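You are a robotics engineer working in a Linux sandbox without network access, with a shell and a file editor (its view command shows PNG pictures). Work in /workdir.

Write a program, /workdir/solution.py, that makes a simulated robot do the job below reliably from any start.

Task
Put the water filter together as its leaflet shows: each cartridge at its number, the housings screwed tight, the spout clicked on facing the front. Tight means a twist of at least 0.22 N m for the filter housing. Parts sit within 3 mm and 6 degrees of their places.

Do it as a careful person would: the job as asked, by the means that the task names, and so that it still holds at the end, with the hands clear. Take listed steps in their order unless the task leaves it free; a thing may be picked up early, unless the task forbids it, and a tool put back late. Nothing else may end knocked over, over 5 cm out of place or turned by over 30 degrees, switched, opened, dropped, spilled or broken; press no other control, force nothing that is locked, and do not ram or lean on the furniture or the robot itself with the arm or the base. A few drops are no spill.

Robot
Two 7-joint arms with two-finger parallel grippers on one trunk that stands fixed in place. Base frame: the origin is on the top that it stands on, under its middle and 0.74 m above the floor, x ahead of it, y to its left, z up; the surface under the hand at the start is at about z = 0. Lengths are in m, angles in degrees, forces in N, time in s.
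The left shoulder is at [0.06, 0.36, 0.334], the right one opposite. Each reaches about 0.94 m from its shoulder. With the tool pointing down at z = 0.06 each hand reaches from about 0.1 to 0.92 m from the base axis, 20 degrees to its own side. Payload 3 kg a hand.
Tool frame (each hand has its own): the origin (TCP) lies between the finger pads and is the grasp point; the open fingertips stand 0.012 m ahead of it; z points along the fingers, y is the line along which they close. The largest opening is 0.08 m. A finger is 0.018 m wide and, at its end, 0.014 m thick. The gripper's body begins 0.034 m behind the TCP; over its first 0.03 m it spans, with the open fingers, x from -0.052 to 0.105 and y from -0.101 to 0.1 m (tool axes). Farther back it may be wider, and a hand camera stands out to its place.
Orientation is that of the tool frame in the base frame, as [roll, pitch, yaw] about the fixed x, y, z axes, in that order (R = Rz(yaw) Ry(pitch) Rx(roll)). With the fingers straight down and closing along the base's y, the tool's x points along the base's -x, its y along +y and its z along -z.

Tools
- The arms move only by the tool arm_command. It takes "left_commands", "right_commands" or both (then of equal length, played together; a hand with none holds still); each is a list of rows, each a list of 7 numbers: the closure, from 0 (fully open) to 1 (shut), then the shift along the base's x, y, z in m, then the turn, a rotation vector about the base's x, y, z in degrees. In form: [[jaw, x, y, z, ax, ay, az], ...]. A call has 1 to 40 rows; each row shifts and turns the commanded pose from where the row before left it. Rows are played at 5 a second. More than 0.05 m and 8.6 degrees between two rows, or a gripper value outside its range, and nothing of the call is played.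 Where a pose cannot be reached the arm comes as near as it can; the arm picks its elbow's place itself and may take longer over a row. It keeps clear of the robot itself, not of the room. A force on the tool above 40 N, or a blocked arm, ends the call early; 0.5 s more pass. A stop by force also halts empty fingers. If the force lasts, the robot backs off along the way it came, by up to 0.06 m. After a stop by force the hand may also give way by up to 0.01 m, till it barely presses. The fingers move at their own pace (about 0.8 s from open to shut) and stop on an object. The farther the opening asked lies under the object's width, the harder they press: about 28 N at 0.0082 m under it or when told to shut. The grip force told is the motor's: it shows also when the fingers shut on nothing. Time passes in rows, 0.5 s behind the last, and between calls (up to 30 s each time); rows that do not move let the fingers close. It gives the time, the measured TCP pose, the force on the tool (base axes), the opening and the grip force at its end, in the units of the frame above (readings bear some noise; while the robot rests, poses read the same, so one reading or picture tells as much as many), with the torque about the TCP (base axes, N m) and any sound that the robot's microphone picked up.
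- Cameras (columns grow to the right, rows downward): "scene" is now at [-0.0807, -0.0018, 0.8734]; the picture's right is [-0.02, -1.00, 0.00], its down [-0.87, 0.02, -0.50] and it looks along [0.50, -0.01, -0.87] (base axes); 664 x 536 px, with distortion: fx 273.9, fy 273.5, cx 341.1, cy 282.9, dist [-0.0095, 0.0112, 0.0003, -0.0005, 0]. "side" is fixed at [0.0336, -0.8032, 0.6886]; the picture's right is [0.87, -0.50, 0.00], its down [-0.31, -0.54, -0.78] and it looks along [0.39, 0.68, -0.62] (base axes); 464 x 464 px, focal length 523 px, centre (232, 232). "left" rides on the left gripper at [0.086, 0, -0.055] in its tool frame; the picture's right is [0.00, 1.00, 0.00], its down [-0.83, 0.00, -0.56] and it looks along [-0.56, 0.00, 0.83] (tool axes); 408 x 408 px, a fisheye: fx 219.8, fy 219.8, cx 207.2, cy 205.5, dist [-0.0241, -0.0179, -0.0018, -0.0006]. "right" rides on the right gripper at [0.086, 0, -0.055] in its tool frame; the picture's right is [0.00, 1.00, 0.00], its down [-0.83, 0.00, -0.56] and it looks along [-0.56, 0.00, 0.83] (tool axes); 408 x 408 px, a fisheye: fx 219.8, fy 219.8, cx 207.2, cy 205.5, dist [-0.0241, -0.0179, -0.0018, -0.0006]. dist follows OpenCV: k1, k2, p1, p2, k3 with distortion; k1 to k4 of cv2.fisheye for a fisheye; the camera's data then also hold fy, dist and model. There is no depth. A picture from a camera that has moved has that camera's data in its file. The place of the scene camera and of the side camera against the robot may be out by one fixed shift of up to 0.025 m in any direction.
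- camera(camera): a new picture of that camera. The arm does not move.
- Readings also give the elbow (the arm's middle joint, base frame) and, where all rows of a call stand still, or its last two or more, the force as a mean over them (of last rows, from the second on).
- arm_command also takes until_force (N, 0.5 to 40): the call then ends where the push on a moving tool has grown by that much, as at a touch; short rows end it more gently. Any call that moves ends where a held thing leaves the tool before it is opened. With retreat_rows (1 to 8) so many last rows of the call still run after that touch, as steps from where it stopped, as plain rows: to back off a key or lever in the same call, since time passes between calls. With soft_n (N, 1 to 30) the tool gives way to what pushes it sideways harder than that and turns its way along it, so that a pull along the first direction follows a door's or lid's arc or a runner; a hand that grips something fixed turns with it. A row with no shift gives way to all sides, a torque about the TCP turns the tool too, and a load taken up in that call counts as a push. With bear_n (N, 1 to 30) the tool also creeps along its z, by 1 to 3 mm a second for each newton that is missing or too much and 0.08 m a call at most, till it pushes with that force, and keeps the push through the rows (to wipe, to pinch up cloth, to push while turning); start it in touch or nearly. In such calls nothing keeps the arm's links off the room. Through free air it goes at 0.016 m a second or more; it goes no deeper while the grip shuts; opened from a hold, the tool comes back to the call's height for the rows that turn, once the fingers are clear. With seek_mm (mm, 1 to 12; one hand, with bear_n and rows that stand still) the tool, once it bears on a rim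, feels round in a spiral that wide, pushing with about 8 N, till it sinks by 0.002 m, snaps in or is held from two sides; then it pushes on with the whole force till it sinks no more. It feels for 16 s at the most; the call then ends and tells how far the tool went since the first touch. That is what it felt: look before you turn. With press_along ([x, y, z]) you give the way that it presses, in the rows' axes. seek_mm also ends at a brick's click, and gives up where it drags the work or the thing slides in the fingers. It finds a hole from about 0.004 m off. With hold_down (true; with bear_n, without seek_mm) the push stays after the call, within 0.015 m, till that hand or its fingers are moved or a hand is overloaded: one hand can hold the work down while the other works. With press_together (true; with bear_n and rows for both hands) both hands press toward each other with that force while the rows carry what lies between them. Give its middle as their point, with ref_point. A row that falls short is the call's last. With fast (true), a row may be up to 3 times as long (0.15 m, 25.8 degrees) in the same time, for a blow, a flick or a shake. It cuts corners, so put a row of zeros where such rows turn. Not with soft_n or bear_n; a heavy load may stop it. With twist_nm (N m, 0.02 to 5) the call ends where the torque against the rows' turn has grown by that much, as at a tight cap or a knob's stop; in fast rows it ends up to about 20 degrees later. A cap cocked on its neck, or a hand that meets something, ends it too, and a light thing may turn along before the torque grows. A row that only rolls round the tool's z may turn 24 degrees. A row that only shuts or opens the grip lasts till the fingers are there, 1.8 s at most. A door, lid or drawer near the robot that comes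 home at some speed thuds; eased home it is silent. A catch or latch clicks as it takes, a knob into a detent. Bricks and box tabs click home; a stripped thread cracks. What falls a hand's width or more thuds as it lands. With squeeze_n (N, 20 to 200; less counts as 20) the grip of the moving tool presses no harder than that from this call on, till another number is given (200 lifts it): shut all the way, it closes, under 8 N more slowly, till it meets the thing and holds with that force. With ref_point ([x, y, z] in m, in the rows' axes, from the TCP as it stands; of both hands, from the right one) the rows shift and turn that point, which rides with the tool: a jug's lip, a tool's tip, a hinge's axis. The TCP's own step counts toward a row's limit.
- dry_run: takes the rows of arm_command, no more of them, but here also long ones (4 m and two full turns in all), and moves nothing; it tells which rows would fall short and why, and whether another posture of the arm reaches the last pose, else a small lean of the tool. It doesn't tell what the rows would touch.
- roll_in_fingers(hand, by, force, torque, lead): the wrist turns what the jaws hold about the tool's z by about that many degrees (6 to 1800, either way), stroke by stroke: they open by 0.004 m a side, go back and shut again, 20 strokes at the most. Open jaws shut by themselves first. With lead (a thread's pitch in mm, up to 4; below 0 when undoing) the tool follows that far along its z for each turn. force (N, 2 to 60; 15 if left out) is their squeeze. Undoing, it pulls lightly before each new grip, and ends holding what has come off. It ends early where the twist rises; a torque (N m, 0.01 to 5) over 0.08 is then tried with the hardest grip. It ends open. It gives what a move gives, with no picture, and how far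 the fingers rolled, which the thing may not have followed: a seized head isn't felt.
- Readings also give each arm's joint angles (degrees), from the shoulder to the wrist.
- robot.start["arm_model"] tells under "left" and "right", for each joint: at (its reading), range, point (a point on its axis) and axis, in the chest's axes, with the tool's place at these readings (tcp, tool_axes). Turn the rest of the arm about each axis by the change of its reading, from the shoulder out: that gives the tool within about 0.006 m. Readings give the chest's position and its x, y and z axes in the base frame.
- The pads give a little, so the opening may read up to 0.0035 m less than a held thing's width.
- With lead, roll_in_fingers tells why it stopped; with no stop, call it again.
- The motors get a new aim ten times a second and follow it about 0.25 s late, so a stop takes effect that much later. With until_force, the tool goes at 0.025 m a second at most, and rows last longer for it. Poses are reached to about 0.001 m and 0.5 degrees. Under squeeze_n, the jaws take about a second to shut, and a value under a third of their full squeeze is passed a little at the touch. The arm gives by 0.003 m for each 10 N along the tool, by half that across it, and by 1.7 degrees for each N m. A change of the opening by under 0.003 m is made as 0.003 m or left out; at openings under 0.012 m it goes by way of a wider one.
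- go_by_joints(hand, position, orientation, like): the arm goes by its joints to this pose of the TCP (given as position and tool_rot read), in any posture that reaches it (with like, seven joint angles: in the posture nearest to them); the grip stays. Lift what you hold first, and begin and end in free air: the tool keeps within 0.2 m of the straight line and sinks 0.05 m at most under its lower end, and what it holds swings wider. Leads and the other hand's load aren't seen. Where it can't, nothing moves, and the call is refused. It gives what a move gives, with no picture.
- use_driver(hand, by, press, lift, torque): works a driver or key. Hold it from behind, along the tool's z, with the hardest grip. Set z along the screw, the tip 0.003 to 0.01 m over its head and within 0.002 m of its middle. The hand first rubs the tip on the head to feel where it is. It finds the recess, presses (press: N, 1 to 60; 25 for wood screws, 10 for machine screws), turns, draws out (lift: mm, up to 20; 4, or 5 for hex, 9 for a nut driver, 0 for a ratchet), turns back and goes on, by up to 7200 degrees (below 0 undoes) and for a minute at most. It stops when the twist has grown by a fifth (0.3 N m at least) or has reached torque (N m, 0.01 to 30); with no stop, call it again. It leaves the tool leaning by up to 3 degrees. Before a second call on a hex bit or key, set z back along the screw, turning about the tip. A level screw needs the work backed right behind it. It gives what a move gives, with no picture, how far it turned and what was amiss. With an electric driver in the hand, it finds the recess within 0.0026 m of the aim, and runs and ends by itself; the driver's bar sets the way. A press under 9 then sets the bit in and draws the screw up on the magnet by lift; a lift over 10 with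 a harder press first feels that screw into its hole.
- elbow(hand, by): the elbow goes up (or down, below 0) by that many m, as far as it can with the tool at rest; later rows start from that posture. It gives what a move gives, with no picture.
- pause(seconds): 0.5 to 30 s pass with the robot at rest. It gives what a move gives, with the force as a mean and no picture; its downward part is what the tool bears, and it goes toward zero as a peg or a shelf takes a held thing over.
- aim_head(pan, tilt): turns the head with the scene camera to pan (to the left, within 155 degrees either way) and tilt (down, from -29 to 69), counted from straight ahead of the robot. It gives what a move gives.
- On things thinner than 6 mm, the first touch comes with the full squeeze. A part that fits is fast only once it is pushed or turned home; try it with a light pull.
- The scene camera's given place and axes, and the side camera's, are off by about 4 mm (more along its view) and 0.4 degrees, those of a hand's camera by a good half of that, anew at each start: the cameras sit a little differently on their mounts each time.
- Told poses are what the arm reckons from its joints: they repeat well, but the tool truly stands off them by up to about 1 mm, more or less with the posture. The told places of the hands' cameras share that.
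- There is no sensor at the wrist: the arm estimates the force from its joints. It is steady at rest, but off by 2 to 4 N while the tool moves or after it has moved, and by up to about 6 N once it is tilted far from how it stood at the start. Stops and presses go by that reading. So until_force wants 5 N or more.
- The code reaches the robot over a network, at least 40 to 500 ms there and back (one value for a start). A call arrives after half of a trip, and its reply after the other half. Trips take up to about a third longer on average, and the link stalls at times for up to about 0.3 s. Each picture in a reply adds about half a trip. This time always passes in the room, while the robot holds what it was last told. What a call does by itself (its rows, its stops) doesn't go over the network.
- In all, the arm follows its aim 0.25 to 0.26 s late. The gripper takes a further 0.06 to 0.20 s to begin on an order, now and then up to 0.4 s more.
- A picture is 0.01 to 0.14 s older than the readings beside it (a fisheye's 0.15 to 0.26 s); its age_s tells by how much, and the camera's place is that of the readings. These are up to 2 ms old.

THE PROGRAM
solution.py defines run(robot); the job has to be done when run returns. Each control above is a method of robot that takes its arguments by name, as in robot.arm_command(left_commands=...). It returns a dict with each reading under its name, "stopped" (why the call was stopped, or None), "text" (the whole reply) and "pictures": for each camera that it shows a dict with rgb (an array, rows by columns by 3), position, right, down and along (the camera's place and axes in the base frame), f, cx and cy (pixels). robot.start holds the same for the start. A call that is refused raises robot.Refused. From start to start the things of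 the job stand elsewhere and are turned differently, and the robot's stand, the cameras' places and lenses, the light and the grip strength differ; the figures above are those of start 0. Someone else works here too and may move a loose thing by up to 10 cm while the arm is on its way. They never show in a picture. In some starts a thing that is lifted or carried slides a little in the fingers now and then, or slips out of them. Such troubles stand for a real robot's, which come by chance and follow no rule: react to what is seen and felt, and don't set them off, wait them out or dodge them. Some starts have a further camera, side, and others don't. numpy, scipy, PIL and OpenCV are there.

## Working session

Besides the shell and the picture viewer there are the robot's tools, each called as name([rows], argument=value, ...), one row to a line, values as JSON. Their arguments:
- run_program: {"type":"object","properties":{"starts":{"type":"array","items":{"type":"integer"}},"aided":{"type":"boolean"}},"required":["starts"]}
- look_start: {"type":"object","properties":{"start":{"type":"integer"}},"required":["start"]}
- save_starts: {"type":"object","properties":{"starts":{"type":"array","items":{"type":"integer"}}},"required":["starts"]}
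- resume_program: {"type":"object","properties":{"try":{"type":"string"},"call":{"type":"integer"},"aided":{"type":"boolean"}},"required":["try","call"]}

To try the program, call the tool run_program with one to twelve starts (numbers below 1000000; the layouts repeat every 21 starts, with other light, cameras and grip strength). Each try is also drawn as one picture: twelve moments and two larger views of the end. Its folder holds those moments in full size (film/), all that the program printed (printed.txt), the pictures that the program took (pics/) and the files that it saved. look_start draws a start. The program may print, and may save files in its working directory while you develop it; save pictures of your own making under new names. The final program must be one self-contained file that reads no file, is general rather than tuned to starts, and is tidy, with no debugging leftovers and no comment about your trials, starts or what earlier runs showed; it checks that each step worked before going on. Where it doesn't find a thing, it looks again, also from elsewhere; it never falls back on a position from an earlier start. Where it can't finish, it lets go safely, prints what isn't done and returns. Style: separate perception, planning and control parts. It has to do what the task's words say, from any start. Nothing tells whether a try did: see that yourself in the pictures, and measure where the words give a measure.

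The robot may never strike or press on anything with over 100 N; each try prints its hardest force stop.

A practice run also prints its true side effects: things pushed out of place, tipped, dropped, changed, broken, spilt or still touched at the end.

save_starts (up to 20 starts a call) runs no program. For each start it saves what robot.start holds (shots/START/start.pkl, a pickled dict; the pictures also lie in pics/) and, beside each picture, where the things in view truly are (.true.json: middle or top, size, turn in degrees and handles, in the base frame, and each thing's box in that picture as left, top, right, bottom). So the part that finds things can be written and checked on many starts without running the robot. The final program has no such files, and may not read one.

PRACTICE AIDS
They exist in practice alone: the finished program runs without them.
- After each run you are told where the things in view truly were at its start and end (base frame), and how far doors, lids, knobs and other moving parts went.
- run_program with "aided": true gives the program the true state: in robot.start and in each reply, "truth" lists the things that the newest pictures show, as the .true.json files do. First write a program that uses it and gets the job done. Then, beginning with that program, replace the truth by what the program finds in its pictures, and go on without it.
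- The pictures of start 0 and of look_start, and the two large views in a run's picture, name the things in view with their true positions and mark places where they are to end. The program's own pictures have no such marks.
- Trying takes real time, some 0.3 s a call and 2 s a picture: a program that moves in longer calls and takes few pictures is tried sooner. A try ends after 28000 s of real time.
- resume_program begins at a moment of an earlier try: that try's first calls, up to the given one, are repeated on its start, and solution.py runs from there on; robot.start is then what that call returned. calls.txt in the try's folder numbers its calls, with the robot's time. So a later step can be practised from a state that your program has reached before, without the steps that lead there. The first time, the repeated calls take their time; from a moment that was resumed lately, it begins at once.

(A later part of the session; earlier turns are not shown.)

```bash
cd /workdir; cat src/f_control.py
```

```text
# ======================================================================================
# Control
# ======================================================================================

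FULL_OPENING = 0.08
ROW_TURN, ROW_ROLL, MOST_ROWS = 8.0, 20.0, 40
BRISK, STEADY, CREEP = 0.025, 0.012, 0.002
LONGEST_HOP = 75.0
SQUEEZE, RING_SQUEEZE = 40, 20
JOINT_FRICTION = 0.3


class Link:
    """Passes calls on to the robot and keeps its latest readings."""

    def __init__(self, robot):
        self.robot, self.reading, self.sounds = robot, robot.start, ""

    def call(self, control, **arguments):
        try:
            reply = getattr(self.robot, control)(**arguments)
        except self.robot.Refused as refusal:
            raise Barred(f"{control} was refused: {refusal}") from refusal
        if "left_position" in reply:
            self.reading = reply
            self.sounds += reply.get("heard") or ""
        return reply


class Hand:
    """One arm with its gripper: the readings and the elementary moves. `load` is what it holds, in the tool's frame."""

    def __init__(self, name, link):
        self.name, self.link, self.arm = name, link, Arm(name, link.reading)
        self.closure = float(np.clip(1 - self.gap / FULL_OPENING, 0, 1))
        self.load = None

    def read(self, quantity):
        return np.array(self.link.reading[f"{self.name}_{quantity}"])

    @property
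    def pose(self):
        return frame(self.read("position"), Rotation.from_euler("xyz", self.read("tool_rot"), degrees=True).as_matrix())

    @property
    def joints(self):
        return self.read("joint angles")

    @property
    def gap(self):
        return float(self.read("finger_gap"))

    @property
    def twist(self):
        """The torque that acts on the tool against a clockwise roll."""
        return -self.read("moment") @ self.pose[:3, 2]

    @property
    def carried(self):
        return Thing(self.load.kind, self.pose @ self.load.pose)

    @property
    def grip(self):
        return Grip(self.load.kind, inverse(self.load.pose))

    def grips(self, kind):
        return 0.5 * grip_width(kind) < self.gap < grip_width(kind) + 0.004

    def body(self):
        """Balls that cover the arm as it stands."""
        middles, radii = self.arm.placed_balls(self.joints, np.zeros((0, 4)))
        gripper = np.vstack([HAND_BALLS, finger_balls(self.gap)])
        return np.vstack([np.c_[middles[0], radii], np.c_[carry(self.pose, gripper[:, :3]), gripper[:, 3]],
                          STAND_BALLS + (*self.arm.shoulder[:2], 0, 0)])

    def rows(self, steps):
        return {f"{self.name}_commands": [[self.closure, *map(float, step)] for step in steps]}

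    def play(self, steps, **options):
        """Plays the steps and tells why they were stopped, if they were."""
        for first in range(0, len(steps), MOST_ROWS):
            reply = self.link.call("arm_command", **self.rows(steps[first:first + MOST_ROWS]), **options)
            if reply["stopped"]:
                return reply["stopped"]
        return None

    def steps_to(self, goal, pace):
        step = step_between(self.pose, goal)
        count = int(max(length(step[:3]) / pace, length(step[3:]) / ROW_TURN)) + 1
        return [step / count] * count

    def can_reach(self, *goals):
        """Whether the robot itself finds the straight ways through these poses open."""
        steps = [step_between(start, goal) for start, goal in zip((self.pose,) + goals, goals)]
        return "every row is in reach" in self.link.call("dry_run", **self.rows(steps))["text"]

    def glide(self, goal, pace=STEADY, **options):
        """A straight move through free air."""
        for _ in range(2):
            stop = self.play(self.steps_to(goal, pace), **options)
            if stop:
                raise Setback(f"the {self.name} hand was stopped: {stop}")
            if length(self.pose[:3, 3] - goal[:3, 3]) < 0.006:
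                return
        raise Barred(f"the {self.name} hand fell short")

    def settle(self, goal, point=np.zeros(3), tolerance=0.0008, tries=4):
        """Corrects what is left after a move, until a point of the tool's frame is where it should be."""
        for _ in range(tries):
            step = step_between(self.pose, goal)
            there = length(carry(goal, point) - carry(self.pose, point)) < tolerance and length(step[3:]) < 0.6
            if there or self.play(self.steps_to(stepped(self.pose, 0.8 * step), 2 * CREEP), until_force=12):
                return

    def feel_down(self, depth, force, pace=CREEP):
        """Creeps down and tells whether the push rose to that force."""
        return bool(self.play(self.steps_to(shift(0, 0, -depth) @ self.pose, pace), until_force=force))

    def roll(self, degrees, sink=0.0, pace=ROW_ROLL, **options):
        """Turns the tool about its own z and tells why that was stopped, if it was."""
        count = int(abs(degrees) / pace) + 1
        return self.play([np.r_[-sink * Z, degrees * self.pose[:3, 2]] / count] * count, **options)

    def wind_up(self, slack, rise, degrees):
        """Rolls on by small steps, and tells whether the twist against it rose by so much above that of free turning.

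        `slack` is what the twist read with open fingers; the joints' own friction adds a little to it in turning.
        """
        twists, free = [slack], slack + JOINT_FRICTION / 2
        while degrees > 0:
            step = 1 if twists[-1] > free + rise / 3 else 2
            if self.play([np.r_[0, 0, 0, step * self.pose[:3, 2]]] + [np.zeros(6)] * 2):
                return False
            twists.append(self.twist)
            degrees -= step
            if len(twists) > 6:
                free = min(np.median(twists[1:-3]), slack + JOINT_FRICTION)
            if np.mean(twists[-2:]) > free + rise:
                return True
        return False

    def rolled_since(self, pose, joints):
        """How far the tool has turned about its own z since it had that pose and posture."""
        by_wrist = self.arm.roll_sense * (self.joints[6] - joints[6])
        return by_wrist + (step_between(pose, self.pose)[3:] @ pose[:3, 2] - by_wrist + 180) % 360 - 180

    def wait(self, rows=1, **options):
        return self.play([np.zeros(6)] * rows, **options)

    def open_to(self, opening):
        self.closure, self.load = float(np.clip(1 - opening / FULL_OPENING, 0, 1)), None
        return self.wait() if abs(self.gap - opening) > 0.001 else None

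    def clamp(self, squeeze):
        self.closure = 1.0
        self.wait(squeeze_n=squeeze)

    def let_go(self, opening):
        """Opens the fingers around a mounted part, and tells whether they came free without being rocked."""
        caught = self.open_to(opening) or self.gap < opening - 0.0011
        for tilt in (6, 9, 12):
            if self.gap < opening - 0.0011:
                self.rock(tilt)
        return not caught

    def slip_off(self):
        """Lifts the open fingers off a mounted part, and tells whether they came free without being rocked."""
        clear = shift(0, 0, 0.025) @ self.pose
        for tilt in (6, 9, 12):
            if not self.play(self.steps_to(clear, CREEP), until_force=10):
                return tilt == 6
            self.rock(tilt)
        return False

    def rock(self, tilt):
        step = np.r_[0, 0, 0, tilt / 4 * self.pose[:3, 1]]
        self.play([step] * 4 + [-step] * 8 + [step] * 4)

    def hop(self, joints, splits=2):
        """A straight move of the joints, in shorter parts where it is long or the robot refuses it."""
        if effort(self.joints, joints) <= LONGEST_HOP:
            goal = self.arm.tool_poses(joints)[0]
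            try:
                reply = self.link.call("go_by_joints", hand=self.name, position=goal[:3, 3].tolist(), like=joints.tolist(),
                                       orientation=Rotation.from_matrix(goal[:3, :3]).as_euler("xyz", degrees=True).tolist())
            except Barred:
                if not splits:
                    raise
                splits -= 1
            else:
                if reply["stopped"]:
                    raise Setback(f"the {self.name} arm was stopped: {reply['stopped']}")
                return
        self.hop((self.joints + joints) / 2, splits)
        self.hop(joints, splits)

    def withdraw(self):
        """Rises clear of the table: straight up with a load, else back along the fingers."""
        if self.load:
            way = (CARRYING_HEIGHT - self.carried.floor) * Z
        else:
            way = back_way(self.pose, max(LIFT + PAD_TIP - self.pose[2, 3], 0.07 * (self.pose[2, 3] < 0.16)))
        if way[2] > 0.01:
            self.glide(shift(way) @ self.pose, BRISK)

    def tool_for(self, target):
        """The tool pose that brings the load to the target; a round load keeps its spin."""
        if self.load.kind.symmetric:
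            axis, wanted = self.carried.pose[:3, 2], target[:3, 2]
            aligned = turn(unit(np.cross(axis, wanted)), angle_between(axis, wanted)) @ self.carried.pose
            target = frame(target[:3, 3], aligned[:3, :3])
        return target @ inverse(self.load.pose)


class Crew:
    """Both hands at the table: looking, travelling, picking up and putting down."""

    def __init__(self, robot):
        self.link = Link(robot)
        self.hands = {name: Hand(name, self.link) for name in HANDS}
        self.cameras = {name: Camera(robot.start["pictures"][name]) for name in HANDS}
        self.scene = Scene()
        self.planner = Planner(self.scene, self.hands)
        self.calibrated, self.surveys, self.mishap = set(), 0, None
        self.hand, self.reach = self.hands["left"], None

    def held(self):
        return [hand.carried for hand in self.hands.values() if hand.load]

    def look(self, ignored=()):
        picture = self.link.call("camera", camera=self.hand.name)["pictures"][self.hand.name]
        body = np.vstack([hand.body() for hand in self.hands.values()] + [POST_BALLS, *map(load_balls, ignored)])
        return View(picture, self.cameras[self.hand.name], body, self.scene.things() + self.held())

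    def move_arm(self, name, joints):
        hand = self.hands[name]
        if effort(hand.joints, joints) > 3:
            for posture in self.planner.route(name, joints):
                hand.hop(posture)

    def park(self, name):
        if effort(self.hands[name].joints, self.planner.parking[name]) > 15:
            self.move_arm(name, self.planner.parking[name])

    def travel(self, name, joints):
        """Makes that hand the one at work, with the other out of its way, and brings it to a posture."""
        self.park(OTHER[name])
        self.hand = self.hands[name]
        self.move_arm(name, joints)

    def begin(self, reach):
        """Goes to the start of a reach and makes sure that the arm can go on from there."""
        if not reach:
            raise Setback("there is no way for a hand to get there")
        self.reach = reach
        self.travel(reach.hand, reach.joints)
        if not self.hand.can_reach(reach.tool):
            raise Barred(f"the {reach.hand} arm cannot make its reach")

    def view_from(self, hands, tools):
        """Views from the handiest of some tool poses: one, or none if no arm can get there."""
        reaches = bare_reaches([(tool, 0) for tool in tools], FULL_OPENING, 0.01)
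        reach = cheapest(self.planner.best(name, reaches, CAUTIONS[1]) for name in hands)
        if not reach:
            return []
        self.travel(reach.hand, reach.joints)
        return [self.look(ignored=self.held())]

    def close_views(self, point):
        return [view for tools in close_lookouts(point)
                for view in self.view_from([self.hand.name], tools) or self.view_from(HANDS, tools)]

    def survey(self):
        """Looks over the whole table, from other places each time; closely at a mishap and where a part has strayed."""
        self.surveys += 1
        before, held, mishap, self.mishap = self.scene.loose, [thing.kind for thing in self.held()], self.mishap, None
        views = [] if mishap is None else self.close_views(mishap)
        for side, name in (0.42, "right"), (0.42, "left"), (0.13, "left"), (0.13, "right"):
            views += self.view_from([name], [lookout(name, side, self.surveys - 1)])
            if side < 0.2 and name not in self.calibrated:
                self.scene.find_fixtures(views)
                for tool in base_lookouts(self.scene.base, self.hands[name].arm):
                    views += self.view_from([name], [tool])
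                self.scene.calibrate(self.cameras[name], [view for view in views if view.camera is self.cameras[name]])
                self.calibrated.add(name)
        missing = self.scene.find_parts(views, held)
        doubts = self.scene.strays(before)
        if missing and self.scene.fallen:
            doubts.append(carry(self.scene.base.pose, (*(NECKS + [NIPPLE])[self.surveys % 4], 0)))
        doubts = [point for point in doubts if mishap is None or length((point - mishap)[:2]) > 0.09]
        if doubts:
            self.scene.find_parts(views + self.close_views(doubts[0]), held)

    def follow_part(self, reach):
        """Looks at the part ahead of the hand and corrects the reach for it."""
        view, part, before = self.look(), reach.part, reach.part.pose
        self.scene.track(part, view)
        self.scene.track_neighbours(part.middle, view)
        step = step_between(reach.tool, part.pose @ inverse(before) @ reach.tool)
        if length(step[:3]) > 0.015 or length(step[3:]) > 15:
            self.reach = None
            raise Setback(f"the {part.kind.name} has moved")
        reach.tool = stepped(reach.tool, step)
        if not self.planner.is_clear(reach):
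            raise Setback(f"there is no room around the {part.kind.name}")

    def pick_up(self, reach):
        hand, part = self.hands[reach.hand], reach.part
        hand.open_to(grip_opening(part.kind))
        self.begin(reach)
        self.follow_part(reach)
        hand.glide(shift(back_way(reach.tool, 0.04)) @ reach.tool)
        self.follow_part(reach)
        if part.kind is RING:
            self.straddle_wall(reach.tool)
        else:
            hand.glide(reach.tool, 0.005, until_force=9)
            hand.settle(reach.tool, tolerance=0.001)
        in_hand = inverse(hand.pose) @ part.pose
        hand.clamp(RING_SQUEEZE if part.kind is RING else SQUEEZE)
        if not hand.grips(part.kind):
            hand.open_to(grip_opening(part.kind))
            raise Setback(f"the fingers missed the {part.kind.name}")
        self.scene.loose.remove(part)
        hand.load = Thing(part.kind, shift(0, (inverse(reach.grip.tool) - in_hand)[1] @ (*part.kind.middle, 1), 0) @ in_hand)
        hand.glide(shift(reach.way_out) @ hand.pose, 0.016)
        self.check_load(self.look())

    def hand_over(self):
        """Passes the held cap to the other hand."""
        giver, taker = self.hand, self.hands[OTHER[self.hand.name]]
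        giving, taking = self.planner.meeting(giver.name)
        self.begin(giving)
        giver.glide(giving.tool)
        self.check_load(self.look())
        taker.open_to(grip_opening(CAP))
        self.move_arm(taker.name, taking.joints)
        tool = frame(carry(giver.carried.pose @ inverse(taking.target), taking.tool[:3, 3]), taking.tool[:3, :3])
        try:
            taker.glide(tool, 0.005, until_force=9)
            taker.clamp(SQUEEZE)
            if not taker.grips(CAP):
                raise Setback("the fingers missed the cap")
            self.hand, taker.load = taker, Thing(CAP, inverse(taker.pose) @ giver.carried.pose)
        finally:
            spare = self.hands[OTHER[self.hand.name]]
            spare.open_to(grip_opening(CAP))
            spare.glide(spare.pose @ shift(0, 0, -0.12))
        self.check_load(self.look())

    def straddle_wall(self, tool):
        """Brings the fingertips down on both sides of a ring's wall, to just above what the ring lies on."""
        hand, above = self.hand, tool @ shift(0, 0, -0.007)
        hand.glide(above, 0.005, until_force=9)
        hand.settle(above, tolerance=0.0007)
        touched = hand.play(hand.steps_to(tool @ shift(0, 0, 0.005), 0.001), until_force=5)
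        short = carry(inverse(hand.pose), tool[:3, 3])[2]
        if short > 0.003:
            raise Setback("the fingers did not get down beside the ring")
        hand.settle(tool @ shift(0, 0, min(-short - 0.0008, 0.002) if touched else 0.001))

    def shove(self, reach):
        """Shoves a part that no hand can get round into the open, with the shut fingertips."""
        hand = self.hands[reach.hand]
        hand.open_to(0.0)
        self.begin(reach)
        self.follow_part(reach)
        hand.glide(shift(back_way(reach.tool, 0.05)) @ reach.tool)
        hand.glide(reach.tool, 0.004, until_force=9)
        hand.play(hand.steps_to(shift(reach.way_out) @ hand.pose, 0.003), until_force=15)
        hand.glide(shift(reach.way_in) @ hand.pose)
        self.planner.failed.append(reach)
        self.scene.fallen.add(reach.part.kind)
        self.mishap = reach.part.middle + reach.way_out
        self.survey()

    def drop_ring(self):
        """Lets a ring fall around the neck under it. One that clings to the inner finger is stripped off on the rim."""
        hand, ring, start = self.hand, self.hand.load, self.hand.pose
        inward = unit((hand.carried.middle - start[:3, 3]) * (1, 1, 0))
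        hand.open_to(0.0095)
        clinging = Thing(RING, shift(0, np.sign(ring.middle[1]) * (hand.gap / 2 - RING_WALL), 0) @ ring.pose)
        for tilt in (6, 10):
            if not is_in_hand(clinging, hand.pose, self.look()):
                return
            hand.glide(stepped(start, np.r_[-0.004 * inward, tilt * np.cross(Z, inward)]), 0.003)
            hand.feel_down(0.0045, 5, 0.001)
            hand.glide(start, 0.003)

    def check_load(self, view):
        """Makes sure that the part is still held, and finds how it lies in the fingers by now."""
        hand = self.hand
        if not hand.grips(hand.load.kind):
            raise Lost(f"the {hand.load.kind.name} has left the fingers")
        hand.load = find_in_hand(hand.load, hand.pose, view) or hand.load
        if hand.load.kind in self.scene.fallen and is_reversed(hand.carried, [view], []):
            hand.load = hand.load.reversed()
            raise Setback(f"the {hand.load.kind.name} is held the wrong way round")

    def set_down(self, reach):
        """Puts the held part down on the table."""
        self.begin(reach)
        hand, view, kind = self.hand, self.look(), self.hand.load.kind
        self.check_load(view)
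        self.scene.track_neighbours(reach.target[:3, 3], view, self.held())
        if nearest_surface(self.scene.things(), carry(reach.target, kind.skin)).min() < 0.005:
            raise Setback("the free spot has been taken")
        hand.glide(hand.tool_for(shift(0, 0, 0.01) @ reach.target))
        hand.feel_down(0.014, 6)
        if hand.carried.floor > 0.004:
            raise Setback(f"the {kind.name} did not reach the table")
        part = Thing(kind, frame((*hand.carried.pose[:2, 3], reach.target[2, 3]), reach.target[:3, :3]))
        self.scene.loose.append(part)
        self.planner.failed.append(reach)
        hand.open_to(grip_opening(kind))
        hand.withdraw()
        self.scene.track(part, self.look())

    def recover(self, setback):
        """Gets the hand at work into the clear after a setback, and tells whether it has lost its load."""
        hand = self.hand
        if self.reach:
            (self.planner.barred if isinstance(setback, Barred) else self.planner.failed).append(self.reach)
            self.mishap = hand.pose[:3, 3]
        self.reach, loaded = None, bool(hand.load)
        for _ in range(2):
            if hand.load and not hand.grips(hand.load.kind):
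                self.scene.fallen.add(hand.load.kind)
                hand.load = None
            with contextlib.suppress(Setback):
                hand.withdraw()
        return loaded and not hand.load
```

```bash
cd /workdir; sed -n 1,330p src/e_planning.py
```

```text
# ======================================================================================
# Planning
# ======================================================================================

CLUTTER_TOP = 0.115
CORNER_FROM_BASE, NEAREST_CORNER = (0.46, -0.85), (0.72, -0.72)
LIFT = 0.15
CARRYING_HEIGHT = 0.17
SHOVES = ((0.06, 0), (0.06, 30), (0.06, -30), (0.04, 30), (0.04, -30))
PAD_TIP, PAD_HALF_WIDTH, FINGER_THICKNESS = 0.012, 0.009, 0.014
STEEPEST, LEAST_GAP = -0.33, 0.002
CAUTIONS = (1.0, 0.7, 0.45)
UPRIGHT, LYING, INVERTED = 0, 90, 180
MEETING_POINT = (0.45, 0.0, 0.4)
SPINS = [turn(Z, yaw) for yaw in range(0, 360, 15)]
JOINT_WEIGHTS = np.array([1.0, 1.0, 1.0, 1.0, 0.8, 0.6, 0.35])
READY = np.array([10.0, -20.0, 0.0, 125.0, 0.0, 75.0, -45.0])


def grip_width(kind):
    return {RING: 2 * RING_WALL, SPOUT: 0.022}.get(kind, 2 * kind.radius)


def grip_opening(kind):
    return grip_width(kind) + 2 * {RING: 0.0045, SPOUT: 0.008}.get(kind, 0.009)


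class Grip:
    """A way to hold a part: the tool's pose in the part's frame, and a cost."""

    def __init__(self, kind, tool, cost=0.0):
        self.kind, self.tool, self.cost = kind, tool, cost
        self.hand_balls = np.vstack([HAND_BALLS, finger_balls(grip_opening(kind))])
        self.load_balls = load_balls(Thing(kind, inverse(tool)))

    @property
    def needs_handover(self):
        """A cap that is held by its open end is too low to be turned over on the table; the other hand has to take it."""
        return self.kind is CAP and self.tool[2, 2] > 0.5

    @property
    def spares_tube(self):
        """Whether the hand gets into this grip on the spout, and shuts, without touching the tube."""
        way = self.hand_balls[:, :3] - np.linspace(0, 0.06, 9)[:, None, None] * Z
        shut = finger_balls(grip_width(SPOUT))
        return ((nearest_surface(SPOUT.solids, carry(self.tool, way)) - self.hand_balls[:, 3]).min() > 0.002
                and (nearest_surface(SPOUT.solids[2:], carry(self.tool, shut[:, :3])) - shut[:, 3]).min() > 0.0025)


def grip_across(kind, height, yaw, tilt, depth=0.003, cost=0.0):
    """The pads meet the part's axis at that height, `depth` ahead of the TCP."""
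    return Grip(kind, shift(0, 0, height) @ pointing_down(yaw, tilt) @ shift(0, 0, -depth), cost)


def pad_drop(tilt, depth):
    """How far the lowest corner of a tilted pad lies under the point of contact."""
    return (PAD_TIP - depth) * np.cos(np.radians(tilt)) + PAD_HALF_WIDTH * abs(np.sin(np.radians(tilt)))


@functools.cache
def upright_grips(kind):
    """Grips on a standing part; those of a round part may be spun about its axis."""
    tilts = (0, 15, -15, 28, -28, 38, -38, 48, -48)
    if kind is RING:
        depth = PAD_TIP - RING_WALL + 0.0005
        return [Grip(RING, shift(0, side * RING_RADIUS, 0.0005 + pad_drop(tilt, depth)) @ pointing_down(0, tilt)
                     @ shift(np.sign(tilt) * 0.005, 0, -depth), 12 * abs(tilt))
                for tilt in (0, 12, -12, 24, -24, 36, -36) for side in (1, -1)]
    if kind is CAP:
        return [grip_across(CAP, 0.0025 + pad_drop(tilt, 0.0065), 0, tilt, 0.0065, 4 * abs(tilt)) for tilt in tilts]
    if kind is SPOUT:
        slants = (0.047, 0), (0.047, 25), (0.047, -25), (0.04, 25), (0.04, 40), (0.047, -40), (0.03, 45), (0.03, -45)
        out_of_sight = {yaw: 500 * (abs(yaw) > 90) for yaw in range(-180, 180, 15)}
        grips = [grip_across(SPOUT, height, yaw, tilt, 0.005, 2 * abs(tilt) + 2 * abs(yaw % 180 - 90) + cost)
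                 for height, tilt in slants for yaw, cost in out_of_sight.items()]
        return [grip for grip in grips if grip.spares_tube]
    return [grip_across(kind, kind.height - 0.016, 0, tilt, cost=4 * abs(tilt)) for tilt in tilts]


def lying_grips(part):
    """Grips across a part that lies on its side, clear of what it lies on. The slanted ones serve to stand it up."""
    kind, upward = part.kind, heading(part.pose[2, :2])
    depth = {SPOUT: 0.0075, CAP: 0.0065}.get(kind, 0.003)

    def height(tilt):
        if kind is CAP:
            return 0.0025 + pad_drop(tilt, depth)
        if kind is SPOUT:
            return 0.03 if tilt < 60 else 0.034
        return kind.height - 0.018 if tilt < 70 else 0.55 * kind.height if tilt < 130 else 0.02

    costs = {tilt: 3 * abs(tilt - 45) for tilt in (45, 35, 28, 55, 66)} | {90: 0, 75: 60, 108: 60, 125: 120, 138: 180}
    grips = [grip_across(kind, height(tilt), upward + yaw + roll, side * tilt, depth, cost + 8 * abs(roll))
             for tilt, cost in costs.items() for yaw, side in ((0, 1), (180, -1)) for roll in (0, 9, -9, 18, -18)]
    tips = np.array(rectangle(0, 0, PAD_TIP, 2 * PAD_HALF_WIDTH, grip_opening(kind) + 2 * FINGER_THICKNESS))
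    return [grip for grip in grips
            if carry(part.pose @ grip.tool, tips)[:, 2].min() > part.floor + 0.0005 and (kind is not SPOUT or grip.spares_tube)]


def grips_on(part):
    if part.lean > 135:
        return [Grip(part.kind, part.kind.inverted @ grip.tool, grip.cost) for grip in upright_grips(part.kind)]
    return upright_grips(part.kind) if part.lean < 45 else lying_grips(part)


def table_gap(tool):
    """How far the gripper's body stays above the table, less a reserve."""
    return (carry(tool, HAND_BALLS[:, :3])[:, 2] - HAND_BALLS[:, 3]).min() - 0.003


def is_usable(tool, play=0.0):
    """Whether the hand can work in that pose, also if it comes out tilted by so much more."""
    return all(each[2, 2] < STEEPEST and table_gap(each) > LEAST_GAP for each in (tool @ turn(Y, tilt) for tilt in {play, -play}))


def resting_poses(grip, lean, play=0.0):
    """Poses over the origin in which a part can be stood up, laid down or stood on its head from that grip."""
    kind = grip.kind
    as_held = kind.lying @ turn(Z, -heading(grip.tool[:2, 2]))
    stances = {UPRIGHT: [np.eye(4)], LYING: LYING_SPOUTS if kind is SPOUT else [as_held], INVERTED: [kind.inverted]}[lean]
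    if lean == LYING and kind is SPOUT and not any(is_usable(stance @ grip.tool, play) for stance in stances):
        stances = [shift(0, 0, -Thing(kind, as_held).floor) @ as_held]
    return [spin @ stance for stance in stances if is_usable(stance @ grip.tool, play) for spin in SPINS]


def grips_to_rest(part, lean):
    """The grips on a part from which it can be put down with that lean, even if it turns a little in the fingers."""
    return [grip for grip in grips_on(part) if resting_poses(grip, lean, play=3.0)]


class Reach:
    """A tool pose at work with the straight ways in and out, and once planned the arm and its posture to start from."""

    def __init__(self, tool, way_in, way_out, hand_balls, cost=0.0, grip=None, part=None, target=None):
        self.tool, self.way_in, self.way_out, self.hand_balls, self.cost = tool, way_in, way_out, hand_balls, cost
        self.grip, self.part, self.target = grip, part, target
        self.hand = self.joints = None


def back_way(tool, rise):
    """The way back along the fingers that rises by so much."""
    return tool[:3, 2] * rise / tool[2, 2]


def spun(pose, kind):
    return [pose @ spin for spin in SPINS] if kind.symmetric else [pose]


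def pick_reaches(part, grips):
    poses = [part.pose] if 45 < part.lean < 135 else spun(part.pose, part.kind)
    tools = [(grip, pose @ grip.tool) for grip, pose in itertools.product(grips, poses)]
    return [Reach(tool, back_way(tool, LIFT), back_way(tool, LIFT), grip.hand_balls, grip.cost, grip, part)
            for grip, tool in tools if is_usable(tool)]


def place_reaches(grip, targets):
    """Ways to set the held part straight down at one of the target poses."""
    tools = [(target, target @ grip.tool) for target in targets]
    return [Reach(tool, (CARRYING_HEIGHT - target[2, 3]) * Z, back_way(tool, max(0.07, LIFT + PAD_TIP - tool[2, 3])),
                  grip.hand_balls, grip=grip, target=target) for target, tool in tools if is_usable(tool)]


def meeting_reaches(grip, targets):
    """Ways along the fingers to a part that is in mid-air at one of the target poses."""
    tools = [(target, target @ grip.tool) for target in targets]
    return [Reach(tool, -0.12 * tool[:3, 2], -0.12 * tool[:3, 2], grip.hand_balls, target=target) for target, tool in tools]


def bare_reaches(tools, opening, rise):
    """Ways for the empty hand straight down to one of the tool poses."""
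    return [Reach(tool, rise * Z, rise * Z, np.vstack([HAND_BALLS, finger_balls(opening)]), cost) for tool, cost in tools]


def shoving_reaches(part):
    """Ways for the shut fingertips to come down beside a part, or behind it on the deck, and to shove it along."""
    balls, reaches, backs = np.vstack([HAND_BALLS, finger_balls(0.0)]), [], np.arange(0.12, 0, -0.002)
    levels = max(part.floor + 0.004, part.middle[2] - 0.012), DECK + 0.004
    choices = itertools.product((0, 90, 180, 270), (0, 0.33, -0.33), levels, (0, 90, 180, 270), (0, 12, -12, 25, -25, 38))
    for side, off_middle, level, yaw, tilt in choices:
        course = heading(part.pose[:2, 2]) + side
        ahead, across = turn(Z, course)[:3, :2].T
        aim = part.middle + across * off_middle * (part.kind.height if side % 180 else part.kind.radius)
        tool = shift(*aim[:2], level + pad_drop(tilt, 0)) @ pointing_down(course + yaw, tilt)
        gaps = part.distance(carry(tool, balls[:, :3]) - backs[:, None, None] * ahead) - balls[:, 3]
        first = np.argmax(gaps.min(1) < 0.004)
        if first and gaps[first, :len(HAND_BALLS)].min() > 0.008:
            tool = shift(-backs[first - 1] * ahead) @ tool
            reaches += [Reach(tool, back_way(tool, LIFT), far * turn(Z, course + slant)[:3, 0], balls, part=part,
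                              cost=4 * abs(tilt) + 2 * abs(slant) + 200 * abs(off_middle) + yaw % 180) for far, slant in SHOVES]
    return reaches


def lookout(hand, side, turn_count=0):
    """A tool pose high above the table from which the hand's camera sees much of it; each turn has other ones."""
    x, yaw, tilt = ((0.46, 0, 22), (0.36, 25, 5), (0.52, -20, 30), (0.4, 0, 10))[turn_count % 4]
    sign = 1 if hand == "left" else -1
    return shift(x, sign * side, 0.36) @ pointing_down(sign * yaw, tilt)


def base_lookouts(base, arm):
    """Tool poses close above the base from which the camera sees it from three sides."""
    ahead = heading(base.middle - arm.shoulder)
    return [base.pose @ shift(*at, 0.18) @ pointing_down(ahead + yaw) for at, yaw in zip(NECKS, (45, -25, -95))]


def close_lookouts(point):
    """For each of three sides, tool poses from which the camera has a close, slanted view of the table under a point."""
    return [[shift(*point[:2], 0.22) @ pointing_down(side + yaw) @ shift(0.04, 0, 0) for yaw in (-30, 0, 30)]
            for side in (-120, 0, 120)]


def effort(start, end):
    return length((end - start) * JOINT_WEIGHTS)


class Workspace:
    """What one arm has to keep clear of while the other stands still, and the ways through it."""

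    def __init__(self, hand, arms, postures, things, caution=1.0):
        other = OTHER[hand]
        self.hand, self.arm, self.now, self.things, self.caution = hand, arms[hand], postures[hand], things, caution
        self.pedestals = [self.arm.pedestal, arms[other].pedestal]
        middles, self.other_radii = arms[other].placed_balls(postures[other], COARSE_HAND)
        self.other_middles = middles[0]
        self.corner = things[0].pose[:2, 3] + CORNER_FROM_BASE if things else NEAREST_CORNER
        self.random = np.random.default_rng(0)

    def room_gap(self, middles, radii):
        """The least distance from the things, and from the foot of the head's post, for each set of balls."""
        gaps = np.full(middles.shape[:2], 0.06)
        low = middles[..., 2] - radii < 0.33
        if low.any():
            gaps[low] = nearest_surface(self.things + POST, middles[low]) - np.broadcast_to(radii, low.shape)[low]
        return gaps.min(1)

    def robot_slack(self, middles, radii):
        """By how much each posture keeps the distances that the robot wants from itself."""
        def between(first, second, second_radii):
            squares = length(first)[..., None] ** 2 + length(second)[..., None, :] ** 2 \
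                - 2 * first @ np.swapaxes(second, -1, -2)
            return (np.sqrt(np.maximum(squares, 0)) - second_radii).min(-1)

        links = len(self.arm.balls)
        outer, hand = slice(21, None), slice(links, None)
        walls = np.minimum(self.corner[0] - middles[:, 10:, 0], middles[:, 10:, 1] - self.corner[1])
        slack = [nearest_surface(self.pedestals, middles[:, 10:]) - radii[10:] - 0.043 * self.caution,
                 nearest_surface(POST, middles[:, 10:]) - radii[10:] - 0.025 * self.caution + 0.008,
                 between(middles[:, 10:], self.other_middles, self.other_radii) - radii[10:] - 0.05 - 0.035 * self.caution,
                 between(middles[:, outer], middles[:, :10], radii[:10]) - radii[outer] - 0.005,
                 between(middles[:, hand], middles[:, :21], radii[:21]) - radii[hand] - 0.025 * self.caution,
                 middles[:, 5:25, 2] - radii[5:25] - 0.06,
                 walls - radii[10:] - 0.02 * self.caution]
        return np.concatenate(slack, axis=1).min(1)

    def travel_slack(self, joints, tool_balls):
        middles, radii = self.arm.placed_balls(joints, np.vstack([COARSE_HAND, tool_balls]))
        height = (middles[:, 5:, 2] - radii[5:]).min(1) - CLUTTER_TOP
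        return np.c_[self.robot_slack(middles, radii), self.room_gap(middles, radii) - 0.02, height]

    def straight(self, start, goal, tool_balls, least):
        joints = np.linspace(start, goal, int(np.abs(goal - start).max() / 2) + 2)
        return all((self.travel_slack(part, tool_balls) >= least).all() for part in (joints[::5], joints))

    def route(self, goal, tool_balls):
        """Postures to pass through, by straight moves of the joints, from the present one to the goal."""
        least = np.minimum(0, self.travel_slack([self.now, goal], tool_balls).min(0) - 0.003)

        def leg(start, end):
            if self.straight(start, end, tool_balls, least):
                return [end]
            spread = np.linspace(4, 35, 150)[:, None] / JOINT_WEIGHTS * self.random.normal(size=(150, 7))
            vias = start + self.random.uniform(0.15, 0.85, (150, 1)) * (end - start) + spread
            vias = np.clip(vias, self.arm.low + 8, self.arm.high - 8)
            vias = vias[(self.travel_slack(vias, tool_balls) > (0.005, 0.005, 0.04)).all(1)]
            for via in sorted(vias, key=lambda via: effort(start, via) + effort(via, end))[:25]:
                if self.straight(start, via, tool_balls, least) and self.straight(via, end, tool_balls, least):
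                    return [via, end]
            return None

        raised = self.arm.solve(shift(0, 0, 0.12) @ self.arm.tool_poses([self.now, goal]), [self.now, goal])[0]
        for middles in ([], raised, [READY], [raised[0], READY, raised[1]], [(READY + goal) / 2], [(READY + self.now) / 2]):
            stops = [self.now, *middles, goal]
            legs = list(itertools.takewhile(bool, map(leg, stops, stops[1:])))
            if len(legs) > len(middles):
                return sum(legs, [])
        return None

    def hand_gaps(self, reaches):
        """The least distance from everything, on the ways of each reach, of the open hand and of what it picks up."""
        def gaps_along(shares, way, balls):
            middles = np.concatenate([carry(reach.tool, balls(reach)[:, :3]) + np.outer(shares, way(reach))[:, None]
                                      for reach in reaches])
            return self.room_gap(middles, balls(reaches[0])[:, 3]).reshape(len(reaches), -1).min(1)

        way_in, way_out, hand_balls, load = map(operator.attrgetter, ("way_in", "way_out", "hand_balls", "grip.load_balls"))
        part, grip = reaches[0].part, reaches[0].grip
        gaps = gaps_along((0.02 if part and grip and part.kind is RING else 0, 0.08, 0.16, 0.3, 0.5, 0.75, 1), way_out, hand_balls)
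        if part and grip:
            gaps = np.minimum(gaps, gaps_along(np.linspace(0.1, 0.8, 6), way_out, load) + 0.005)
        elif part:
            gaps = np.minimum(gaps, gaps_along(np.linspace(0.15, 1, 6), way_in, hand_balls))
        return np.minimum(gaps, [table_gap(reach.tool) for reach in reaches])

    def follow(self, joints, tools, ways, balls):
        """Postures at the ends of straight ways from the tool poses, and the least slack on each."""
        slack, links = np.full(len(joints), np.inf), len(self.arm.balls)
        for share in (0, 0.2, 0.45, 0.7, 1):
            goals = tools.copy()
            goals[:, :3, 3] += share * ways
            joints, reached = self.arm.solve(goals, joints, rounds=8, margin=-9)
            middles, radii = self.arm.placed_balls(joints, balls)
            limits = np.minimum(joints - self.arm.low, self.arm.high - joints).min(1)
            slack = np.min([slack, self.robot_slack(middles, radii), (limits - 3) * 0.003, np.where(reached, 1, -1),
                            self.room_gap(middles[:, :links], radii[:links]) - 0.015], axis=0)
        return joints, slack

    def workable(self, reaches, guesses=5, wanted=8):
        """The cheapest of the reaches that the arm can make, each with its posture, best first."""
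        gaps = self.hand_gaps(reaches) if reaches else np.zeros(0)
        clear = np.flatnonzero(gaps >= LEAST_GAP)
        if not len(clear):
            return []
        index = np.repeat(clear, guesses + 2)
        starts = self.random.uniform(self.arm.low, self.arm.high, (len(clear), guesses + 2, 7))
        starts[:, :, 1:4] = (0, 0, 130) + 0.6 * (starts[:, :, 1:4] - (0, 0, 90))
        starts[:, 0], starts[:, 1, :6] = self.now, READY[:6]
        tools, ways_in, ways_out, costs = (np.array([getattr(reaches[i], name) for i in index])
                                           for name in ("tool", "way_in", "way_out", "cost"))
        halfway = tools.copy()
        halfway[:, :3, 3] += ways_in / 2
```

```bash
cd /workdir; sed -n 330,576p src/e_planning.py
```

```text
        halfway[:, :3, 3] += ways_in / 2
        joints, reached = self.arm.solve(halfway, starts.reshape(-1, 7))
        costs = costs + 0.5 * effort(self.now, joints) + effort(READY, joints) + 12000 * np.maximum(0, 0.014 - gaps[index])
        order = [k for k in np.argsort(costs) if reached[k]]
        balls, options = np.vstack([COARSE_HAND, reaches[0].hand_balls[len(HAND_BALLS)::2]]), []
        while order and len(options) < wanted:
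            batch, order = order[:5 * wanted + 10], order[5 * wanted + 10:]
            entry, slack_in = self.follow(joints[batch], tools[batch], ways_in[batch], balls)
            _, slack_out = self.follow(joints[batch], tools[batch], ways_out[batch], balls)
            for k, slack, posture in zip(batch, np.minimum(slack_in, slack_out), entry):
                if slack > 0:
                    option = copy.copy(reaches[index[k]])
                    option.hand, option.joints = self.hand, posture
                    option.cost = costs[k] + 3000 * max(0, 0.02 - slack)
                    options.append(option)
        return sorted(options, key=lambda option: option.cost)

    def free_roll(self, reach):
        """How far the last joint alone can turn the tool clockwise at the end of a reach, less a reserve."""
        arm = self.arm
        joints = arm.solve(reach.tool, reach.joints)[0] + np.outer(np.arange(0, 320, 10), arm.roll_sense * np.eye(7)[6])
        slack = self.robot_slack(*arm.placed_balls(joints, COARSE_HAND))
        in_range = (joints[:, 6] > arm.low[6] + 5) & (joints[:, 6] < arm.high[6] - 5)
        return 10 * np.argmin(np.r_[(slack > 0) & in_range, False]) - 45


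def fits(kind, seat):
    return seat is not None and seat.kind is kind


def by_preference(plans):
    """Plans paired with degrees of caution: a longer way round is better than the closest squeeze."""
    return [*itertools.product(plans, CAUTIONS[:-1]), *itertools.product(plans, CAUTIONS[-1:])]


def cheapest(reaches):
    return min(filter(None, reaches), key=lambda reach: reach.cost, default=None)


class Planner:
    """Chooses the part, the arm, the grip and the posture for each move. The arm that is not in use is parked."""

    def __init__(self, scene, hands):
        self.scene, self.hands, self.failed, self.barred, self.seatings = scene, hands, [], [], {}
        self.arms = {name: hand.arm for name, hand in hands.items()}
        self.parking = {name: arm.solve(lookout(name, 0.42), READY)[0][0] for name, arm in self.arms.items()}

    def workspace(self, hand, caution, ignored=()):
        things = [thing for thing in self.scene.things() if thing not in ignored]
        return Workspace(hand, self.arms, {**self.parking, hand: self.hands[hand].joints}, things, caution)

    def route(self, hand, goal):
        postures = {name: each.joints for name, each in self.hands.items()}
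        load = self.hands[hand].load
        balls = np.vstack([finger_balls(self.hands[hand].gap)] + ([load_balls(load)] if load else []))
        for caution in CAUTIONS:
            route = Workspace(hand, self.arms, postures, self.scene.things(), caution).route(goal, balls)
            if route:
                return route
        raise Barred(f"there is no clear way for the {hand} arm")

    def best(self, hand, reaches, caution, ignored=()):
        """The cheapest of the reaches that can be made. Those like one that has failed cost more or are left out."""
        def like(reach, others):
            return [other for other in others if other.hand == hand and length(reach.tool[:3, 3] - other.tool[:3, 3]) < 0.03]

        reaches = [copy.copy(reach) for reach in reaches if not like(reach, self.barred)]
        for reach in reaches:
            for failed in like(reach, self.failed):
                reach.cost += 300 * ramp(length(step_between(reach.tool, failed.tool)[3:]), 60, 10)
        return cheapest(self.workspace(hand, caution, ignored).workable(reaches))

    def best_of_both(self, reaches):
        found = (cheapest(self.best(hand, reaches, caution) for hand in HANDS) for caution in CAUTIONS)
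        return next(filter(None, found), None)

    def out_of_the_way(self, part):
        """A part and the rest under it do not count as obstacles to picking it up."""
        return [part] + [thing for thing in self.scene.fixtures if thing.kind is REST and part.rests_on(thing)]

    def is_clear(self, reach):
        ignored = self.out_of_the_way(reach.part) if reach.part else ()
        return self.workspace(reach.hand, 1.0, ignored).hand_gaps([reach])[0] > 0

    def seat_targets(self, seat):
        return spun(shift(0, 0, seat.entry + 0.004 if seat.kind is RING else 0) @ self.scene.place_of(seat), seat.kind)

    def seating(self, hand, grip, seat, caution):
        if grip.needs_handover:
            hand, grip = OTHER[hand], upright_grips(CAP)[0]
        key = hand, grip.tool.tobytes(), caution
        if key not in self.seatings:
            self.seatings[key] = self.best(hand, place_reaches(grip, self.seat_targets(seat)), caution)
        return self.seatings[key]

    def picking(self, hand, part, grips, caution, ignored=()):
        return self.best(hand, pick_reaches(part, grips), caution, self.out_of_the_way(part) + list(ignored))

    def direct_pick(self, part, seat, caution, ignored=()):
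        """The best way to pick a part up in a grip in which it can be seated."""
        picks = []
        for hand in HANDS:
            grips = [copy.copy(grip) for grip in grips_on(part) if self.seating(hand, grip, seat, caution)]
            for grip in grips:
                grip.cost += self.seating(hand, grip, seat, caution).cost
            picks.append(self.picking(hand, part, grips, caution, ignored))
        return cheapest(picks)

    def room_at(self, spots, part):
        """How far spots are from all but a part, and from where the arms cannot work."""
        wall = self.scene.base.pose[0, 3] + CORNER_FROM_BASE[0]
        return np.min([nearest_surface(self.scene.things(but=part) + POST, spots), wall - spots[:, 0] - 0.12,
                       nearest_surface([arm.pedestal for arm in self.arms.values()], spots) - 0.08], axis=0)

    def spot_costs(self, spots, part):
        return 0.15 * length(spots - self.scene.base.middle) - np.minimum(self.room_at(spots, part), 0.12)

    def free_spots(self, part):
        """Roomy places for a part on the table near the base, best first."""
        spots, chosen = grid(np.arange(0.16, 0.6, 0.02), np.arange(-0.5, 0.51, 0.02), 0.01), []
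        spots = spots[self.room_at(spots, part) > 0.07]
        for spot in spots[np.argsort(self.spot_costs(spots, part))] * (1, 1, 0):
            if len(chosen) < 6 and all(length(spot - other) > 0.08 for other in chosen):
                chosen.append(spot)
        return chosen

    def leads_on(self, part, seat, caution, ignored):
        """Whether a part that rests there could be seated, or at least turned nearer to upright."""
        lean = LYING if part.lean > 135 else UPRIGHT
        picks = (self.picking(hand, part, grips_to_rest(part, lean), caution, ignored) for hand in HANDS if part.lean > 45)
        return (any(pick and self.staging(pick.hand, pick.grip, None, caution, lean, part) for pick in picks)
                or bool(self.direct_pick(part, seat, caution, ignored)))

    def staging(self, hand, grip, seat, caution, lean, part=None):
        """A way to put a part down on a free spot; the one for the seat has to be of use there."""
        for spot in self.free_spots(part):
            reaches = place_reaches(grip, [shift(spot) @ pose for pose in resting_poses(grip, lean)])
            for _ in range(1 if lean != LYING and grip.kind.symmetric else 4):
                reach = self.best(hand, reaches, caution, [part])
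                if not reach:
                    break
                if not fits(grip.kind, seat) or self.leads_on(Thing(grip.kind, reach.target), seat, caution, [part]):
                    return reach
                reaches = [other for other in reaches if length(step_between(other.target, reach.target)[3:]) > 40]
        return None

    def staged_pick(self, part, seat, caution, lean=UPRIGHT):
        """The best way to pick a part up in a grip in which it can be put down elsewhere."""
        grips = {hand: grips_to_rest(part, lean) for hand in HANDS}
        for _ in range(8):
            pick = cheapest(self.picking(hand, part, grips[hand], caution) for hand in HANDS)
            if not pick or self.staging(pick.hand, pick.grip, seat, caution, lean, part):
                return pick
            grips[pick.hand].remove(pick.grip)
        return None

    def relaid_pick(self, part, seat, caution):
        """The same for a part that cannot be stood up from where it is, and is laid down another way first."""
        return self.staged_pick(part, seat, caution, LYING) if part.lean > 45 else None

    def clearing_pick(self, part, seat, caution):
        """The best way to pick up a neighbour that keeps the hands from a part, alone or with others."""
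        def free(*others):
            return (self.leads_on(part, seat, caution, others)
                    or any(self.picking(hand, part, grips_to_rest(part, LYING), caution, others) for hand in HANDS) and part.lean > 45)

        neighbours = sorted((other for other in self.scene.loose if other is not part),
                            key=lambda other: length(other.middle - part.middle))[:3]
        if free() or not free(*neighbours):
            return None
        picks = (plan(other, seat, caution) for other in [*filter(free, neighbours), *neighbours]
                 for plan in (self.staged_pick, self.relaid_pick))
        return next(filter(None, picks), None)

    def shove_cost(self, part, way):
        """The less, the more room the hands would have once a part is shoved that way; None if something is in its path."""
        others, skin = self.scene.things(but=part) + POST, carry(part.pose, part.kind.skin)
        path = skin + np.outer((0.1, 0.2, 0.4, 0.7, 1), way)[:, None]
        if nearest_surface(others, path).min() < min(nearest_surface(others, skin).min(), 0.003) - 0.003:
            return None
        moved = Thing(part.kind, shift(way) @ part.pose)
        picks = pick_reaches(moved, grips_on(moved))
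        gap = self.workspace(HANDS[0], 1.0, [part]).hand_gaps(picks).max() if picks else 0.0
        return 8000 * (self.spot_costs(moved.middle[None], part)[0] + 0.12) + 40000 * max(0.008 - gap, 0)

    def shoving(self, part):
        """The best way to shove a part a little way towards more room."""
        costs, reaches = {}, []
        for reach in shoving_reaches(part):
            way = tuple(reach.way_out.round(4))
            costs[way] = costs[way] if way in costs else self.shove_cost(part, reach.way_out)
            if costs[way] is not None:
                reach.cost += costs[way]
                reaches.append(reach)
        return cheapest(self.best(hand, reaches, CAUTIONS[-1], [part]) for hand in HANDS)

    def next_pick(self, seat):
        """The best way to get a part for a seat, or at least to get at it; one that lies on the base has to be the one."""
        parts, self.seatings = [part for part in self.scene.loose if part.kind is seat.kind], {}
        parts = [part for part in parts if part.floor > DECK - 0.005] or parts
        for plan, caution in by_preference((self.direct_pick, self.staged_pick, self.relaid_pick, self.clearing_pick)):
            pick = cheapest(plan(part, seat, caution) for part in parts)
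            if pick:
                return pick
        reach = cheapest(map(self.shoving, parts))
        if not reach:
            raise Lost(f"no {seat.kind.name} is within reach")
        return reach

    def next_place(self, hand, seat):
        """The way to seat what a hand holds, with True, or else to put it down on the table, with False."""
        grip, self.seatings = self.hands[hand].grip, {}
        for goal, caution in by_preference(["seated"] * fits(grip.kind, seat) + [UPRIGHT, LYING, INVERTED]):
            if goal == "seated":
                reach = self.seating(hand, grip, seat, caution)
            else:
                reach = self.staging(hand, grip, seat, caution, goal)
            if reach:
                return reach, goal == "seated"
        raise Setback(f"there is no place for the {grip.kind.name}")

    def meeting(self, hand):
        """Reaches for the hand that holds a cap and for the other one, which takes it from the far end and crosswise."""
        grip, facing = self.hands[hand].grip, shift(MEETING_POINT) @ turn(X, 90 if hand == "left" else -90)
        giving = self.best(hand, meeting_reaches(grip, [facing @ spin for spin in SPINS]), CAUTIONS[1])
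        targets = [giving.target @ turn(Z, heading(grip.tool[:2, 1]) + half) for half in (0, 180) if giving]
        taking = self.best(OTHER[hand], meeting_reaches(upright_grips(CAP)[0], targets), CAUTIONS[1])
        if not taking:
            raise Setback("the hands cannot meet")
        return giving, taking

    def screwing(self, point, opening):
        """An upright reach for a point, from which the wrist has the longest clockwise stroke, and that stroke."""
        tools = [(shift(point) @ spin @ pointing_down(0), 0) for spin in SPINS[::2]]
        for caution in CAUTIONS:
            found = []
            for hand in HANDS:
                space = self.workspace(hand, caution)
                for reach in space.workable(bare_reaches(tools, opening, 0.09), wanted=30):
                    stroke = space.free_roll(reach)
                    reach.cost += 300 * sum(failed.hand == hand for failed in self.failed[-2:])
                    found += [(reach.cost + 1e5 / stroke, reach, stroke)] if stroke > 50 else []
            if found:
                return min(found, key=lambda option: option[0])[1:]
        raise Setback("no hand can turn the housing")
```

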